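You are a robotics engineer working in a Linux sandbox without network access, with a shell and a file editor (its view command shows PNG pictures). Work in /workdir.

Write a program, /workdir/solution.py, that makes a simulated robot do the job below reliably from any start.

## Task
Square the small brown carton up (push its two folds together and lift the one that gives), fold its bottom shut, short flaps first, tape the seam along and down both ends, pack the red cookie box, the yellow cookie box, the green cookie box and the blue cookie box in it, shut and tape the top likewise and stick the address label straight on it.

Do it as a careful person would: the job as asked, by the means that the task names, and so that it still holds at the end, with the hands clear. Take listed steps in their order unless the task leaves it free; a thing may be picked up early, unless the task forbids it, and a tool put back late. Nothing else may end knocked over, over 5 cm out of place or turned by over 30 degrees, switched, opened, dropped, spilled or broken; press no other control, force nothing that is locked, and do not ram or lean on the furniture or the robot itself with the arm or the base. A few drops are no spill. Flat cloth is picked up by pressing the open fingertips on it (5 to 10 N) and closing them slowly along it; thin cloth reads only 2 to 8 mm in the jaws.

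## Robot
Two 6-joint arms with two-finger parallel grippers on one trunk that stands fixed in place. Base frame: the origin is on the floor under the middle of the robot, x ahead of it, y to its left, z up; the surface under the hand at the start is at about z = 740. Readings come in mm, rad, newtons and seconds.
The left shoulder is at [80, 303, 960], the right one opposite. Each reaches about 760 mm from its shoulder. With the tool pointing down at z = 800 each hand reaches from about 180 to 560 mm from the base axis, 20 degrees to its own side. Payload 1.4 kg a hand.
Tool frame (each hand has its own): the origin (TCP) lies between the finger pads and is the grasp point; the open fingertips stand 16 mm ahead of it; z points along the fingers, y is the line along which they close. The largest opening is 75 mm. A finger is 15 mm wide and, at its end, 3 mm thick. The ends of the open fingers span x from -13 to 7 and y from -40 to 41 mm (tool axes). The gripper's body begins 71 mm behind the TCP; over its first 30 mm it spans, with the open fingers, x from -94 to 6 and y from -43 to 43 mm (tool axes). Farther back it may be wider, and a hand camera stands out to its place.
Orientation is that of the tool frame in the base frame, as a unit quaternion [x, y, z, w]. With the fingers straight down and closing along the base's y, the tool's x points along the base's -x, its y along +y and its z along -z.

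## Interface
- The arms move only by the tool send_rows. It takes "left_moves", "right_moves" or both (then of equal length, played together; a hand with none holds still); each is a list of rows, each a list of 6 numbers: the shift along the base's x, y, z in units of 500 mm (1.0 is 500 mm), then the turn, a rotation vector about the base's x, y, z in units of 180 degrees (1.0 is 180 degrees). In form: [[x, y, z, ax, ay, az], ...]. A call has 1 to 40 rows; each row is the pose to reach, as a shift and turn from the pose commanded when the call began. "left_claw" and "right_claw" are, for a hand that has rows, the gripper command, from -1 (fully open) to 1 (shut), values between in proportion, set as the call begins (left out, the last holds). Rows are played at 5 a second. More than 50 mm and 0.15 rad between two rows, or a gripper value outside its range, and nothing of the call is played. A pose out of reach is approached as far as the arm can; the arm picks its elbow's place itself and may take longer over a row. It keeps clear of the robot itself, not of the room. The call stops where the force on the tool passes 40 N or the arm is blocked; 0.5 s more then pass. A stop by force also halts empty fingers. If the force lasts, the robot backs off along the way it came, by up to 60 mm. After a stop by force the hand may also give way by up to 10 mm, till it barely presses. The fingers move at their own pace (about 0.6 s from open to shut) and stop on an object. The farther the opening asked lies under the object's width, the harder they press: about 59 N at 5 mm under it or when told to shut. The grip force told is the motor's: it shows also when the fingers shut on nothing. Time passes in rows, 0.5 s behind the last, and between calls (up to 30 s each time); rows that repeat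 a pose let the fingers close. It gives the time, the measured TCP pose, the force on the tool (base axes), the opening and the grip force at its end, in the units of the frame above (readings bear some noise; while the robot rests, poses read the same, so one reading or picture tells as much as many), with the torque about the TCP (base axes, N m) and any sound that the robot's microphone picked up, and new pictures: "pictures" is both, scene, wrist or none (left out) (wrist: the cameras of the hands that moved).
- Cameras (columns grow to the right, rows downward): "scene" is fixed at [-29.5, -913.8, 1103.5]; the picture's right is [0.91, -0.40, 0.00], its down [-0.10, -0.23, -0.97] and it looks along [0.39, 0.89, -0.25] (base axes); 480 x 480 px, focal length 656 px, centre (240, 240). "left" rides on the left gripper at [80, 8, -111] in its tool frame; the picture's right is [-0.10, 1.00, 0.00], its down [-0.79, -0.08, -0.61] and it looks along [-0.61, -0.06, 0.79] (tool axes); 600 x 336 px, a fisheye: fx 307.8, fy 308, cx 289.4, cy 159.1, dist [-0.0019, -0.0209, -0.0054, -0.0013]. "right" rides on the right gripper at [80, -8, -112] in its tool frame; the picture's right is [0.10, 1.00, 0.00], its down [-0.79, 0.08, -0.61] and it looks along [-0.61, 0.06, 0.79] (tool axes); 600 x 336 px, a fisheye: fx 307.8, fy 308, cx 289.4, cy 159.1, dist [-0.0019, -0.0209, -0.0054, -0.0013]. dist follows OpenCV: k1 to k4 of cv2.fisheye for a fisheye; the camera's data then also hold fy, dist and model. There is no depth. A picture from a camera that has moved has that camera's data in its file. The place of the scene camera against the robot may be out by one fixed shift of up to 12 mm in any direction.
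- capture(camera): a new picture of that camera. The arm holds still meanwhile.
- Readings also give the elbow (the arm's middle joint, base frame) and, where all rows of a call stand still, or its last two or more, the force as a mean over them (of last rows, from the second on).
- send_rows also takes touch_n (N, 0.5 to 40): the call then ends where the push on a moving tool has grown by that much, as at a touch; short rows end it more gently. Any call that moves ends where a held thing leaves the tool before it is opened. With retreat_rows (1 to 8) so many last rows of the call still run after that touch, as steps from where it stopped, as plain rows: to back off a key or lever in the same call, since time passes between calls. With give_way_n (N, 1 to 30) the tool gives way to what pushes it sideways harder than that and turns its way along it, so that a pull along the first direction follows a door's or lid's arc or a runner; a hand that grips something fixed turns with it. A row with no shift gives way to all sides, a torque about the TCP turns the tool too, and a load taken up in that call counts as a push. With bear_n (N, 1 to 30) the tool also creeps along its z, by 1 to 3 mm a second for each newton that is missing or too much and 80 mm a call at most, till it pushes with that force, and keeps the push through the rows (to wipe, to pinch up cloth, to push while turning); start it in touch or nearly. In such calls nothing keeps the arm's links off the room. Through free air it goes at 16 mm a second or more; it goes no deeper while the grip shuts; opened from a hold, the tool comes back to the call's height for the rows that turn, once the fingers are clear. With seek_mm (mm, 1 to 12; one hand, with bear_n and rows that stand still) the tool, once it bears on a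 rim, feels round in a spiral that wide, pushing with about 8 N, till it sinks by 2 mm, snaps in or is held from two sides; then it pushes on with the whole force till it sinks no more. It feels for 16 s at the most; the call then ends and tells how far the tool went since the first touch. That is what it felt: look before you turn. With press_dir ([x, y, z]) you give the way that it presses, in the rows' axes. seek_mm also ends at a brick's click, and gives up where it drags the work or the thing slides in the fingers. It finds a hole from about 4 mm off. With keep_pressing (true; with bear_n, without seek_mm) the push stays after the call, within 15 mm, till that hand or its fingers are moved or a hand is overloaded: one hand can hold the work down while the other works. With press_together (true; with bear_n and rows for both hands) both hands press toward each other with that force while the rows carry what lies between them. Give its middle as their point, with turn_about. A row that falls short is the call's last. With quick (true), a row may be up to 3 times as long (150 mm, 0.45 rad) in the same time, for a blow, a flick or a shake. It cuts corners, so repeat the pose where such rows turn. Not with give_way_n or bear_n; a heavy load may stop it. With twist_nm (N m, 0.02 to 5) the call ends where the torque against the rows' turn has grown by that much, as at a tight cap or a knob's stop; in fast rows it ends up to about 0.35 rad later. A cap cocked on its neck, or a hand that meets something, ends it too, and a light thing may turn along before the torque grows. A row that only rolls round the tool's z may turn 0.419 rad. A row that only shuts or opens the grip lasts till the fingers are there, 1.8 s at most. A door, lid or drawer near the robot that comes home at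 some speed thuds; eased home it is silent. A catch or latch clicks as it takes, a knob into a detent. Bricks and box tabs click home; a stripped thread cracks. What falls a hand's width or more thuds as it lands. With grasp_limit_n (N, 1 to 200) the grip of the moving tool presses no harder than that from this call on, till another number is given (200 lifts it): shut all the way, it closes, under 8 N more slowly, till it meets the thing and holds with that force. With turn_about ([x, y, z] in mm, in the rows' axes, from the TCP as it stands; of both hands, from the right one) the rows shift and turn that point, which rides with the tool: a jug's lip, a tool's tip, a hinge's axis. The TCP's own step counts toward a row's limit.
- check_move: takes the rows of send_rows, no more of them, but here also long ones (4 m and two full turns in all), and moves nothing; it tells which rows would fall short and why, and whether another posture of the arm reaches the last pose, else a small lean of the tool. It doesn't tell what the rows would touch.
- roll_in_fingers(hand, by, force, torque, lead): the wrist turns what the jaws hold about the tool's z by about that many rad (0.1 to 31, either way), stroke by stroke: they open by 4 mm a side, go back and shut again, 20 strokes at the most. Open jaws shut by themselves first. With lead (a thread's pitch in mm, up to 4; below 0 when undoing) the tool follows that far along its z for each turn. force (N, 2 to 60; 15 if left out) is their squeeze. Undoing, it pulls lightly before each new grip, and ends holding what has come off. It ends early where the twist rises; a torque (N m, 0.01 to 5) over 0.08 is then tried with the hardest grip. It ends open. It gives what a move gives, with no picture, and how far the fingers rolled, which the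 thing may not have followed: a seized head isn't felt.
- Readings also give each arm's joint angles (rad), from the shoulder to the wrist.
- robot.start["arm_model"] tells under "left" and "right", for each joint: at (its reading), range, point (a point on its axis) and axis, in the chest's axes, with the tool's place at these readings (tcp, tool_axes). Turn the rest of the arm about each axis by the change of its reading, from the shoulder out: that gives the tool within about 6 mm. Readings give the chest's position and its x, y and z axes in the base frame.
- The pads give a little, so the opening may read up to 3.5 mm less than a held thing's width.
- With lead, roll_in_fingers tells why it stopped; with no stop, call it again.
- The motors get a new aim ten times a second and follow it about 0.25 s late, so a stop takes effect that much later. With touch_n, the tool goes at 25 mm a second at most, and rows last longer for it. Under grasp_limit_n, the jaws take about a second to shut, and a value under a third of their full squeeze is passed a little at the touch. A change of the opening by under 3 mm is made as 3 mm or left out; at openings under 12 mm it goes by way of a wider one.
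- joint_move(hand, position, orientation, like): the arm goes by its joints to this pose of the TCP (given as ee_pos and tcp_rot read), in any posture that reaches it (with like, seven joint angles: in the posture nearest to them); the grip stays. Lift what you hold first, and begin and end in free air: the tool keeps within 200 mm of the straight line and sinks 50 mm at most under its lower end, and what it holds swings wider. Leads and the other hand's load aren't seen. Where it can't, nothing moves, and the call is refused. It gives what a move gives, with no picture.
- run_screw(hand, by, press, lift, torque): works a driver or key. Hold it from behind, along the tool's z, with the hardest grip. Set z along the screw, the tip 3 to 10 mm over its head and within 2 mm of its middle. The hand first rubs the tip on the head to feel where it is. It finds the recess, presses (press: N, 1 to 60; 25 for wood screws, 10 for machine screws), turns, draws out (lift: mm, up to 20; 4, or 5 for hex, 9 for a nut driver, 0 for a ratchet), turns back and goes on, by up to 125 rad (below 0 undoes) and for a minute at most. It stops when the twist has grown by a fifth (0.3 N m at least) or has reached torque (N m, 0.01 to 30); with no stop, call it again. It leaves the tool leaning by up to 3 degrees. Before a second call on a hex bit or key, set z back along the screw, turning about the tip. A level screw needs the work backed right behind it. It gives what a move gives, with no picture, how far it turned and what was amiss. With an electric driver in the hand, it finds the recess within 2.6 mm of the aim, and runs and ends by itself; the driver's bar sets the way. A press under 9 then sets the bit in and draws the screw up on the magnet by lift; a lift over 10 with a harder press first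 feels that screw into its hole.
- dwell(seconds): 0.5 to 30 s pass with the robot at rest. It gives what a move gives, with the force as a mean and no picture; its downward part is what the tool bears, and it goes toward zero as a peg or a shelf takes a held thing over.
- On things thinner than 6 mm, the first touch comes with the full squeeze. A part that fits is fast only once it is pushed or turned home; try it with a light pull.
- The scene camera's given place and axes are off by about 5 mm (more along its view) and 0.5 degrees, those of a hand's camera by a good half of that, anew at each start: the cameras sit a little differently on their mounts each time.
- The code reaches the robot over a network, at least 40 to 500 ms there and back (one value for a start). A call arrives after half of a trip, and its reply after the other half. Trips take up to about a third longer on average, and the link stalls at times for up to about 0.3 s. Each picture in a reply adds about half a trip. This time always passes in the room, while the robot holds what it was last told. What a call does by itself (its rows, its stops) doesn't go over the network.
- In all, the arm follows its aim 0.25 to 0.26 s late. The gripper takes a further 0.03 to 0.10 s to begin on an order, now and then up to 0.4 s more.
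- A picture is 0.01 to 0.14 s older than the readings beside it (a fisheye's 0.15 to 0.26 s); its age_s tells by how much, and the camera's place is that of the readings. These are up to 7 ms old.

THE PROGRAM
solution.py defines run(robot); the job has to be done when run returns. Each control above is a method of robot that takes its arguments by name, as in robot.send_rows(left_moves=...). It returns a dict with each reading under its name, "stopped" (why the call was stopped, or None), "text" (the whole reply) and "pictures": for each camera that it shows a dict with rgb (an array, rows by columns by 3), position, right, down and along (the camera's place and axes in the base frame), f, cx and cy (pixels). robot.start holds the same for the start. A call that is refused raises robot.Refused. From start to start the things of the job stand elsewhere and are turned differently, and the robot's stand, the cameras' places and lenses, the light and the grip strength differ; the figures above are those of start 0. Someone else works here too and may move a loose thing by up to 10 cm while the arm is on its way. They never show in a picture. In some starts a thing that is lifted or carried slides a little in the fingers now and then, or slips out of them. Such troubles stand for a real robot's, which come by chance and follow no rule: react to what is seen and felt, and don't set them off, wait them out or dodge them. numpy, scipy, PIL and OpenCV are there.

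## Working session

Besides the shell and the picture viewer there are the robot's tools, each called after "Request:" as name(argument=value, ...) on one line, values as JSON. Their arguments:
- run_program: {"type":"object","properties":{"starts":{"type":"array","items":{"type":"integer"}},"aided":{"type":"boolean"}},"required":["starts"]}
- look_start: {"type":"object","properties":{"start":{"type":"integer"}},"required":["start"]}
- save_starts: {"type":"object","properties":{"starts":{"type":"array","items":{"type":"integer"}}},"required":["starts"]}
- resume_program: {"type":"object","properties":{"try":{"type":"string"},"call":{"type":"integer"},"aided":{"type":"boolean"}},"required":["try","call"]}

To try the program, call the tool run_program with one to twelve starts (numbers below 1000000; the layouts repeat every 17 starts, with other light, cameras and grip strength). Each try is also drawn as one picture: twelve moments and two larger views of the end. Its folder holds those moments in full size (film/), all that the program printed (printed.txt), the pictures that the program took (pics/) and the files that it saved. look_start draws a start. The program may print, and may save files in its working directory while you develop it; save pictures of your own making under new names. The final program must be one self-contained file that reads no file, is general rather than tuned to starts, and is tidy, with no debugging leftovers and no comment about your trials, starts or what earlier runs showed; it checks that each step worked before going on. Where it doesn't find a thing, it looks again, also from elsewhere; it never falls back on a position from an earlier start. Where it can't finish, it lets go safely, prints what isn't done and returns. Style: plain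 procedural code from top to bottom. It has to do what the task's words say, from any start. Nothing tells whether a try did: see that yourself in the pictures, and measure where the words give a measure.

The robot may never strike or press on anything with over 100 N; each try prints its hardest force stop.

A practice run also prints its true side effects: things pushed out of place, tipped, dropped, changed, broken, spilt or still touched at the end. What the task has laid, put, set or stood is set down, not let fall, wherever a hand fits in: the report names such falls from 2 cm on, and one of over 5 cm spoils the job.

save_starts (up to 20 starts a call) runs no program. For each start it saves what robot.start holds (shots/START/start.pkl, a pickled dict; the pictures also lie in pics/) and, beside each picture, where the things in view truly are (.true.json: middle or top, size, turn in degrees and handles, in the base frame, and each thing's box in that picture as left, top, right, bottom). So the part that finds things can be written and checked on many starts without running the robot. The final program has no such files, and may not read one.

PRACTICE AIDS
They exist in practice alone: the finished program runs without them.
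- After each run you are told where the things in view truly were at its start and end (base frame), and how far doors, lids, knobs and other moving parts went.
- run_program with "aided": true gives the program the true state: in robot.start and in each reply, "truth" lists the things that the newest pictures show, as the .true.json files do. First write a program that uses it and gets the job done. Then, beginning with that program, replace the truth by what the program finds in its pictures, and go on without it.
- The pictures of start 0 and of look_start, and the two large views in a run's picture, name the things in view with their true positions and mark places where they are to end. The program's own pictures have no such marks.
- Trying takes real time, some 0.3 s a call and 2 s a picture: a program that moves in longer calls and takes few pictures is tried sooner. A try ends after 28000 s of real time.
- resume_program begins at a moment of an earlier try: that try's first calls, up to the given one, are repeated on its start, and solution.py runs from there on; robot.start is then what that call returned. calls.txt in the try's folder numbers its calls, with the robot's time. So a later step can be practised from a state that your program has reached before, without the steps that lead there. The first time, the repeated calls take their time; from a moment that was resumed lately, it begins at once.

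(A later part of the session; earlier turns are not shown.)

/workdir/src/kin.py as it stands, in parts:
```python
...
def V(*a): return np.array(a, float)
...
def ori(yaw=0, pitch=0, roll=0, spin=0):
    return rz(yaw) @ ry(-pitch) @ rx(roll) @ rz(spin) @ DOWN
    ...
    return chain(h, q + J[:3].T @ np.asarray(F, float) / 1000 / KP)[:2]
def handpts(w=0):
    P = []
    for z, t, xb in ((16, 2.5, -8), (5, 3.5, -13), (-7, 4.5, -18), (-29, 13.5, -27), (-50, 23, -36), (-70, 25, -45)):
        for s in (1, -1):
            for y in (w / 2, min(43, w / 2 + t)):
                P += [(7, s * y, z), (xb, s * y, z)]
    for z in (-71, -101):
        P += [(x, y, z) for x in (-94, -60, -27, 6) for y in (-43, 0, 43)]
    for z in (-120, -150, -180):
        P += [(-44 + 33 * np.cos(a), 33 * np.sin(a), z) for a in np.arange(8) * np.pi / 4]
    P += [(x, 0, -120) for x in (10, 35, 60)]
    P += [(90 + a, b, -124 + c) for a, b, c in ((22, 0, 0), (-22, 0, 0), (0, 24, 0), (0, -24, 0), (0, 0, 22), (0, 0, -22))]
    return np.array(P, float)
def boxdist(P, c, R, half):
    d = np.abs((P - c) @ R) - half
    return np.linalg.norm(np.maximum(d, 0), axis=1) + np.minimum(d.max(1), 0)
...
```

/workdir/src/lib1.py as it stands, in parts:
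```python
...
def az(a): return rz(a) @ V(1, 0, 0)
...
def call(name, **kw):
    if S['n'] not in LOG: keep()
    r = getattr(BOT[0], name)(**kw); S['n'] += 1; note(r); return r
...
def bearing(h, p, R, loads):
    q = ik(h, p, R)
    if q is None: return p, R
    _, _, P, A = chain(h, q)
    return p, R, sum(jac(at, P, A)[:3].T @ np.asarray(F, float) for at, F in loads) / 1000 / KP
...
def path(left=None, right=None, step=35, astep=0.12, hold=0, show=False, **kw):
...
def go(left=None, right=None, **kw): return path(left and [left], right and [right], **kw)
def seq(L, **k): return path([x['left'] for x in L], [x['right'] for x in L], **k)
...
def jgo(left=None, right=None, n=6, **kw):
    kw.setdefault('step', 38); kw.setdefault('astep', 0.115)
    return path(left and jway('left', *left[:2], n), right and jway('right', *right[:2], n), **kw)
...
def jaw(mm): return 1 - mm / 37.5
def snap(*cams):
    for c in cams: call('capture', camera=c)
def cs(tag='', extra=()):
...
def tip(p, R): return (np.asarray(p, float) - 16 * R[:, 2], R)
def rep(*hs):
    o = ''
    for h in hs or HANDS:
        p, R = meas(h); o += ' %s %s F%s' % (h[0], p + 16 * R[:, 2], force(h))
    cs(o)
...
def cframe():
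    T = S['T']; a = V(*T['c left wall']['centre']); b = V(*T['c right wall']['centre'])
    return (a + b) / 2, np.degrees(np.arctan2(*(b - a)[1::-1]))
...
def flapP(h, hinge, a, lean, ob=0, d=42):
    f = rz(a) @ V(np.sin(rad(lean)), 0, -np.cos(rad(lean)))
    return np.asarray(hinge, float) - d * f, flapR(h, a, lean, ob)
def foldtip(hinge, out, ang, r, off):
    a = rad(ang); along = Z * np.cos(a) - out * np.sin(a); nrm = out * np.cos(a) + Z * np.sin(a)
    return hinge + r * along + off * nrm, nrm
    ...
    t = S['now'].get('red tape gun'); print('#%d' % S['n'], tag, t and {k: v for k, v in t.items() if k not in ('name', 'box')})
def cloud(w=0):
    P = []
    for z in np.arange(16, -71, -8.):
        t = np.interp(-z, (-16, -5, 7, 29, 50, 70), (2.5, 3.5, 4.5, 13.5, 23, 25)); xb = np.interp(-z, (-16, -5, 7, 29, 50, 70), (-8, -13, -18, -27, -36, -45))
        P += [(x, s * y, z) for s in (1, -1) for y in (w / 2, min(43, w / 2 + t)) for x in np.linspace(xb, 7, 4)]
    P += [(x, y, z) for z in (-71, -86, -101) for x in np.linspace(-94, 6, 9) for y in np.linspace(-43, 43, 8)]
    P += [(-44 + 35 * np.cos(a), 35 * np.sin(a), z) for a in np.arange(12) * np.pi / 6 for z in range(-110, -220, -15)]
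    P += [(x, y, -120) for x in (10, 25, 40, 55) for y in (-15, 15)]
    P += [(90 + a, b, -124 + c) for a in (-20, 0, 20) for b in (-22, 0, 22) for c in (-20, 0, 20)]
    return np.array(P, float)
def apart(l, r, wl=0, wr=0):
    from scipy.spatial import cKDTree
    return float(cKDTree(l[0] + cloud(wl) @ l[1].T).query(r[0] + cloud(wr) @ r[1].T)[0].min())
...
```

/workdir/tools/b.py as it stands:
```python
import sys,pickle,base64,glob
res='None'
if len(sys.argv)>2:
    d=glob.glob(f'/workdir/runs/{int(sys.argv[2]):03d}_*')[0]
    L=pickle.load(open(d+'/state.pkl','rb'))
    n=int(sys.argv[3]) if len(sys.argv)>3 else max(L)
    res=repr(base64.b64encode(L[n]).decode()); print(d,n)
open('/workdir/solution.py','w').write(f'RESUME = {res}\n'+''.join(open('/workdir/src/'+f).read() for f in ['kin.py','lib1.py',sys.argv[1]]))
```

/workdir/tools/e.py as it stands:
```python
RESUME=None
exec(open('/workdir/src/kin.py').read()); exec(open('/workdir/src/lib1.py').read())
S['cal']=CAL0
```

View /workdir/view/a.png

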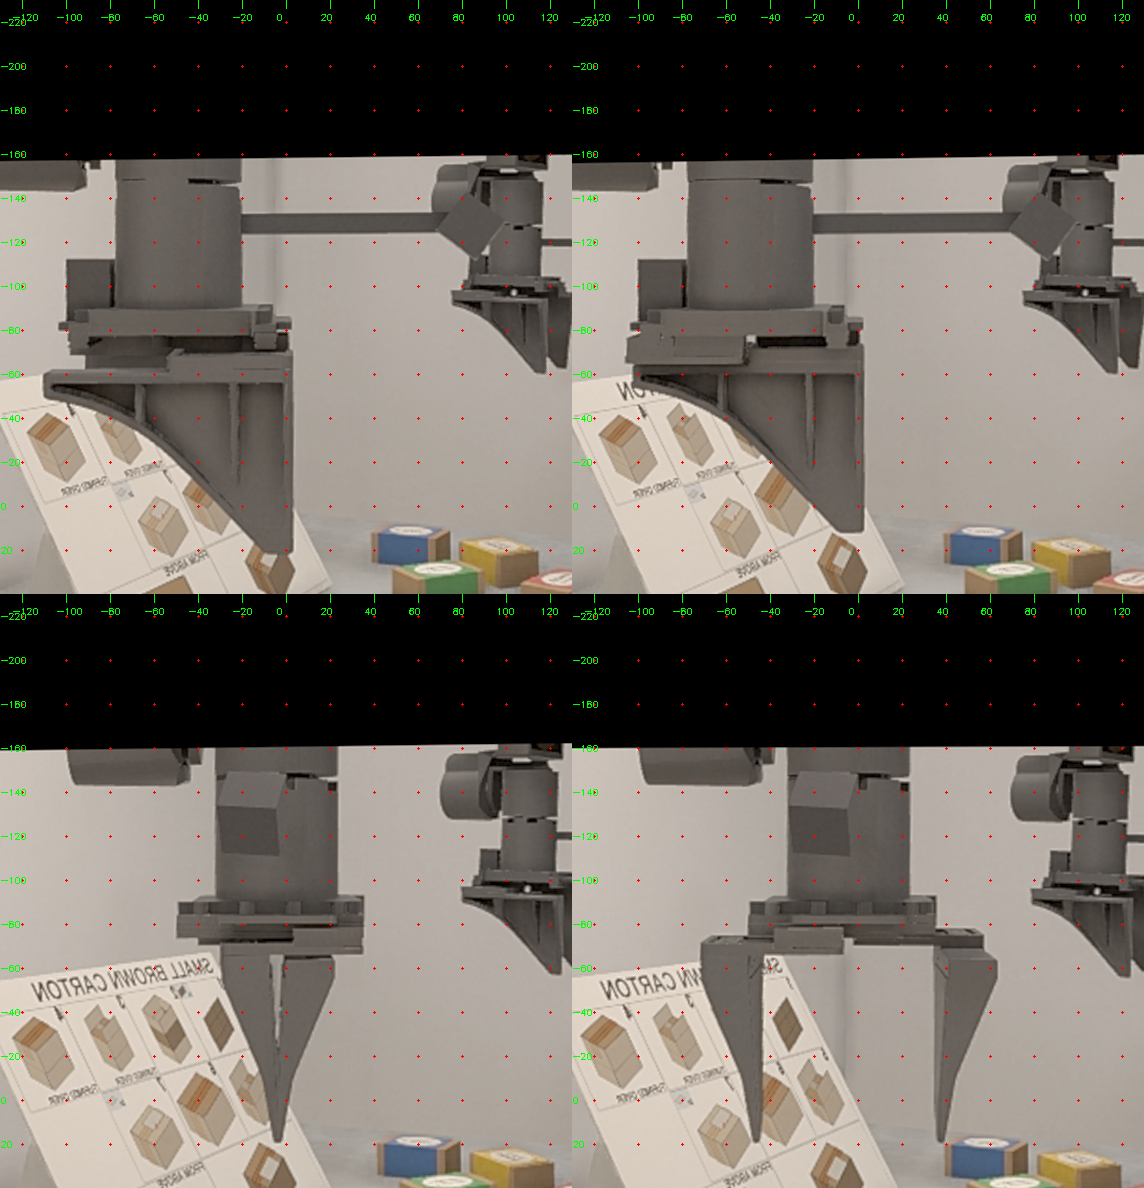

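```bash
cd /workdir
python3 - <<'EOF'
import re
s=open('src/kin.py').read()
i=s.index('def handpts'); j=s.index('def boxdist')
s=s[:i]+'''def handpts(w=0):
    P = []
    for z, t, xb in ((16, 2.5, -7), (4, 3.5, -15), (-8, 5, -25), (-18, 9, -35), (-36, 17, -55), (-46, 22, -75), (-52, 25, -97), (-65, 25, -97)):
        P += [(x, s * y, z) for s in (1, -1) for y in (w / 2, w / 2 + t) for x in np.linspace(xb, 7, 2 + int(-xb / 16))]
    P += [(x, y, z) for z in (-70, -88) for x in np.linspace(-97, 7, 7) for y in np.linspace(-43, 43, 5)]
    P += [(-44 + 30 * np.cos(a), 30 * np.sin(a), z) for a in np.arange(10) * np.pi / 5 for z in range(-105, -210, -20)]
    P += [(-94, y, -108) for y in (-15, 15)] + [(x, 0, -125) for x in (0, 20, 40, 60)]
    P += [(90 + a, b, -124 + c) for a, c in ((16, 0), (-16, 0), (0, 16), (0, -16)) for b in (-20, 0, 20)]
    return np.array(P, float)
'''+s[j:]
open('src/kin.py','w').write(s)
s=open('src/lib1.py').read()
i=s.index('def cloud'); j=s.index('def apart')
s=s[:i]+'cloud = handpts\n'+s[j:]
s+='''def short(h,c,a,d0,d1,hold,top=150,wait=0):
    g=1 if h=='left' else -1; u=az(a); n=az(a+90); o='right' if g>0 else 'left'
    def P(x,r,off=0,M=0,up=0,w=75):
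        t,nn=foldtip(c-g*100*u+n*(75-np.interp(x,(45,110),(d0,d1)))-2*Z,-g*u,x,r,off+3); t=t+Z*up
        R=ori(a+90,np.interp(x,(90,150),(15,8)),-g*np.interp(x,(90,150),(25,14))); F=-M/r*nn
        return {h:bearing(h,*tip(t-g*w/2*R[:,1],R),[(t,F)]),o:bearing(o,*hold,[(hold[0],-F*V(1,1,0)-3*Z)])}
    jgo(**{h:P(0,45,off=20,up=60)[h],h+'_claw':-1})
    go(**P(0,45,off=8),hold=1); rep(h)
    for x,r in ((5,47),(20,50),(35,54),(50,56),(70,54),(88,48)):
        go(**P(x,r,M=190),hold=1,step=6); rep(h)
    for w in (45,15):
        go(**P(92,48,M=190,w=w),**{h+'_claw':jaw(w)},hold=1,step=8); rep(h)
    for x,r in ((110,48),(130,46),(top,45)):
        go(**P(x,r,M=190,w=15),hold=1,step=8); rep(h)
    if wait: call('dwell',seconds=wait)
    seq([P(x,48,w=15) for x in (135,110,85)]+[P(70,45,up=75,w=15)],step=15); rep(h)
'''
open('src/lib1.py','w').write(s)
EOF
cat > src/p1.py <<'EOF'
def main():
    c=V(321,-6,914); a=-89
    def G(c,a,b,F=0):
        H=c+az(a+90)*76.5+az(a)*76
        p,R=flapP('right',H,a+90,b,50,50); return bearing('right',p,R,[(H,-F*Z)])
    short('left',c,a,100,110,G(c,a,0)[:2],wait=10)
    def D(hh): return tip(c+Z*hh+az(a+90)*-25,ori(a+90,20))
    jgo(left=D(70),left_claw=-1); cs()
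    for hh in (15,-2): go(left=D(hh),hold=1,step=10); rep('left')
    for b in (25,55): go(right=G(c,a,b,3),hold=1,step=10); rep('right')
    go(left=D(90)); cs()
    jgo(left=tip(V(330,200,1020),ori(-50,45)),left_claw=1)
    c1=V(380,-50,914); a1=-155
    path(right=[G(c+(c1-c)*s,a+(a1-a)*s,55,0) for s in np.linspace(0,1,8)],hold=1,step=20,astep=.08); cs()
    c,a=cframe(); c[2]=914; n=az(a-90)
    def Q(ang,r=55,off=5,M=0,b=65,up=0):
        t,nn=foldtip(c+75*n+az(a)*-20,n,ang,r,off); t=t+Z*up; F=-M/r*nn
        return dict(left=bearing('left',*tip(t,ori(a+90,b)),[(t,F)]),right=bearing('right',*G(c,a,55)[:2],[(G(c,a,55)[0],-F*V(1,1,0)-3*Z)]))
    print([round(apart(Q(x)['left'],Q(x)['right'])) for x in (0,30,60,90)])
    jgo(left=Q(0,55,45,up=20)['left']); go(**Q(0,55,15),hold=1); rep('left')
    for x in (10,25,40,65,80,88):
        go(**Q(x,r=np.interp(x,(40,90),(55,45)),M=250),hold=1,step=8); rep('left')
    snap('scene')
EOF
python3 tools/b.py p1.py 57 54
```

```text
/workdir/runs/057_start0 54
```

Request:
resume_program(try="057_start0", call=54, aided=true)

```text
start 0: the program ran to its end; ended at 158 s after 32 calls; force stops 0; side effects: post carton is still touched; post carton back bottom is still touched; post carton front bottom is still touched; picture: runs/059_start0/film.png
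truly, at the start (base frame, mm): small brown carton middle [350.0, 84.0, 741.0], turned -99.0 degrees; red cookie box middle [305.0, 311.0, 759.0], turned -77.0 degrees; small brown carton inside top [306.0, 91.0, 818.0], turned -99.0 degrees; yellow cookie box middle [413.0, 425.0, 759.0], turned -144.0 degrees; green cookie box middle [437.0, 292.0, 759.0], turned -54.0 degrees; blue cookie box middle [534.0, 454.0, 759.0], turned 179.0 degrees; address label middle [371.0, -434.0, 815.0], turned -90.0 degrees; small brown carton back bottom flap middle [239.0, -50.0, 750.0], turned to 0.0 degrees (shut 90.0, open 0.0); small brown carton back wall middle [326.0, -64.0, 750.0], turned to 178.0 degrees (shut 90.0, open 0.0); small brown carton right wall middle [322.0, -89.0, 744.0], turned to 2.0 degrees (shut 90.0, open 0.0); small brown carton front bottom flap middle [263.0, 98.0, 741.0], turned to 0.0 degrees (shut 90.0, open 0.0); small brown carton left bottom flap middle [271.0, 122.0, 748.0], turned to 0.0 degrees (shut 90.0, open 0.0); small brown carton left wall middle [354.0, 108.0, 748.0], turned to 2.0 degrees (shut 90.0, open 0.0); small brown carton back top flap middle [413.0, -78.0, 750.0], turned to 0.0 degrees (shut 90.0, open 0.0); small brown carton right top flap middle [405.0, -103.0, 744.0], turned to -0.0 degrees (shut 90.0, open 0.0); small brown carton front top flap middle [437.0, 70.0, 741.0], turned to 0.0 degrees (shut 90.0, open 0.0)
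truly, at the end (base frame, mm): small brown carton middle [379.0, -3.0, 863.0], turned -161.0 degrees; red cookie box middle [305.0, 311.0, 759.0], turned -77.0 degrees; small brown carton inside top [404.0, -74.0, 909.0], turned -161.0 degrees; yellow cookie box middle [413.0, 425.0, 759.0], turned -144.0 degrees; green cookie box middle [437.0, 292.0, 759.0], turned -54.0 degrees; blue cookie box middle [534.0, 454.0, 759.0], turned 179.0 degrees; address label middle [371.0, -434.0, 815.0], turned -90.0 degrees; small brown carton front bottom flap middle [376.0, 6.0, 950.0], turned to -12.0 degrees (shut 90.0, open 0.0); small brown carton right bottom flap middle [342.0, -97.0, 912.0], turned to 88.9 degrees (shut 90.0, open 0.0); small brown carton back bottom flap middle [414.0, -118.0, 936.0], turned to 56.7 degrees (shut 90.0, open 0.0); small brown carton right wall middle [306.0, -109.0, 865.0], turned to 87.9 degrees (shut 90.0, open 0.0); small brown carton left bottom flap middle [462.0, -53.0, 912.0], turned to 88.8 degrees (shut 90.0, open 0.0); small brown carton back wall middle [425.0, -149.0, 866.0], turned to 92.1 degrees (shut 90.0, open 0.0); small brown carton front top flap middle [377.0, 5.0, 777.0], turned to -15.2 degrees (shut 90.0, open 0.0); small brown carton left wall middle [498.0, -43.0, 865.0], turned to 87.9 degrees (shut 90.0, open 0.0); small brown carton right top flap middle [307.0, -110.0, 780.0], turned to -0.0 degrees (shut 90.0, open 0.0)
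truly, parts that move: small brown carton back bottom flap turns from 90 (shut) to 0 (open) degrees: 0 at the start, -4.3 to 56.7 on the way, 56.7 at the end; small brown carton back wall turns from 90 (shut) to 0 (open) degrees: 178 at the start, 87.4 to 178 on the way, 92.1 at the end; small brown carton right wall turns from 90 (shut) to 0 (open) degrees: 2 at the start, 2 to 92.6 on the way, 87.9 at the end; small brown carton front bottom flap turns from 90 (shut) to 0 (open) degrees: 0 at the start, -12 to 0 on the way, -12 at the end; small brown carton left bottom flap turns from 90 (shut) to 0 (open) degrees: 0 at the start, 0 to 146.9 on the way, 88.8 at the end; small brown carton left wall turns from 90 (shut) to 0 (open) degrees: 2 at the start, 2 to 92.6 on the way, 87.9 at the end; small brown carton back top flap turns from 90 (shut) to 0 (open) degrees: 0 at the start, -0.5 to 1.6 on the way, 1.3 at the end; small brown carton right top flap turns from 90 (shut) to 0 (open) degrees: -0 at the start, -0 to -0 on the way, -0 at the end
] F[-0.8  5.5  1.8] mid [320.  -8. 866.] y-88 t90 th=92.6 Bt=2 Fb=-1 Lb=23 Rb=80 
#60  l [290.2  25.3 962.3] F[0.3 4.3 3.2] mid [320.  -8. 866.] y-88 t90 th=92.6 Bt=2 Fb=-1 Lb=40 Rb=80 
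#61  l [290.2  16.4 952.1] F[0.2 3.7 7.5] mid [320.  -8. 865.] y-88 t90 th=92.5 Fb=-1 Ft=1 Lb=57 Rb=80 
#62  l [290.5  10.5 932.6] F[ 1.4 -0.4  4.5] mid [320.  -8. 865.] y-88 t90 th=92.3 Fb=-1 Ft=1 Lb=85 Rb=80 
#63  l [287.3  23.6 920. ] F[ 1.3 -1.1  3.3] mid [320.  -4. 865.] y-88 t90 th=89 Fb=-1 Ft=1 Lb=93 Rb=80 
#64  l [285.4  35.9 913.8] F[ 1.3 -2.3  2.6] mid [320.  -0. 865.] y-88 t90 th=87.4 Fb=-1 Ft=1 Lb=93 Rb=80 
#65  l [284.9  40.9 897.3] F[-0.2 -1.   1.8] mid [320.  -0. 865.] y-89 t90 th=87.4 Fb=-1 Ft=1 Lb=110 Rb=80 
#66  l [284.6  53.  882.4] F[-0.4 -2.   1.2] mid [320.  -0. 865.] y-89 t90 th=87.4 Fb=-1 Ft=1 Lb=129 Rb=80 
#67  l [284.9  67.  872.1] F[-1.5 -1.7  1.1] mid [320.   1. 866.] y-90 t90 th=87.3 Fb=-1 Ft=1 Lb=146 Rb=80 
#69  l [ 290.3   45.7 1005.8] F[-0.8  0.3 -1.6] mid [320.   1. 865.] y-90 t90 th=87.4 Fb=-1 Lb=102 Rb=80 
#70  mid [320.   1. 865.] y-90 t90 th=87.4 Fb=-1 Lb=102 Rb=80 
#71  l [295.   -5.8 926.1] F[ 0.3 -1.2  0.6] mid [320.   1. 865.] y-90 t90 th=87.4 Fb=-1 Ft=1 Lb=102 Rb=80 
#72  l [296.   -7.1 913.8] F[-0.2 -0.1  1.5] mid [320.   0. 865.] y-90 t90 th=87.4 Fb=-1 Ft=1 Lb=90 Rb=90 
#73  r [380.6 -69.3 949.3] F[ 0.3 -0.4  4.5] mid [320.   0. 865.] y-90 t90 th=87.4 Bb=24 Fb=-1 Ft=1 Lb=90 Rb=90 
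#74  r [367.5 -70.6 937.1] F[ 0.2 -1.9  7.2] mid [323.  -0. 866.] y-90 t90 th=88 Bb=54 Fb=-8 Lb=92 Rb=92 
#75  mid [323.  -0. 866.] y-90 t90 th=88 Bb=54 Bt=1 Fb=-8 Lb=89 Rb=89 
#77  mid [386. -48. 867.] y-155 t89 th=88.5 Bb=53 Bt=1 Fb=-8 Lb=89 Rb=88 
[72, 64, 48, 35]
#79  l [365.2  43.6 965.8] F[0.2 0.3 0.7] mid [388. -42. 865.] y-154 t90 th=89.3 Bb=54 Bt=1 Fb=-9 Lb=89 Rb=88 
#80  l [370.2  33.  950.4] F[-4.2  7.  -2.2] mid [394. -48. 868.] y-156 t90 th=89.7 Bb=54 Fb=-8 Lb=89 Rb=88 
#81  l [370.7  26.1 935.6] F[-3.6  6.2 -2.2] mid [397. -52. 868.] y-157 t90 th=89.8 Bb=54 Fb=-8 Lb=89 Rb=88 
#82  l [368.7  20.4 917. ] F[-3.5  5.4 -0.8] mid [398. -54. 869.] y-158 t90 th=89.8 Bb=54 Fb=-8 Ft=-1 Lb=89 Rb=88 
#83  l [378.3  10.  908.4] F[-3.5  7.7  4.9] mid [401. -66. 868.] y-159 t89 th=89.1 Bb=56 Fb=-10 Ft=-10 Lb=89 Rb=88 
#84  l [382.6   4.2 905.1] F[-2.3  6.7  7.1] mid [402. -73. 865.] y-160 t89 th=88 Bb=57 Fb=-12 Ft=-13 Lb=89 Rb=89 
#85  l [383.8   2.3 903.9] F[-2.5  6.8  8.6] mid [402. -76. 865.] y-161 t89 th=87.9 Bb=57 Fb=-12 Ft=-15 Lb=89 Rb=89 
calls 86
```

```bash
cd /workdir; ls; ls src tools runs | head -120
```

```text
pics
runs
shots
solution.py
src
start0
tools
view
runs:
002_start1
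003_start0
004_start0
005_start3
006_start0
007_start0
008_start0
009_start0
010_start0
011_start1
011_start3
012_start1
013_start0
014_start0
015_start0
016_start0
017_start0
018_start0
019_start0
020_start10
020_start12
020_start13
020_start15
020_start16
020_start2
020_start7
020_start8
020_start9
021_start0
022_start0
023_start0
024_start0
025_start0
026_start0
027_start0
028_start0
029_start0
030_start0
031_start0
032_start0
033_start0
034_start0
035_start0
036_start0
037_start0
038_start0
039_start0
040_start0
040_start4
040_start5
041_start0
042_start0
043_start0
044_start0
045_start0
046_start0
047_start0
048_start0
049_start0
050_start0
051_start0
052_start0
053_start0
054_start0
055_start0
056_start0
057_start0
058_start0
059_start0

src:
kin.py
lib0.py
lib1.py
p1.py

tools:
b.py
cal1.py
cal2.py
cal3.py
camfit.py
e.py
gunview.py
held.py
iks.py
mont.py
sq.py
top.py
tr.py
v.py
z.py
```

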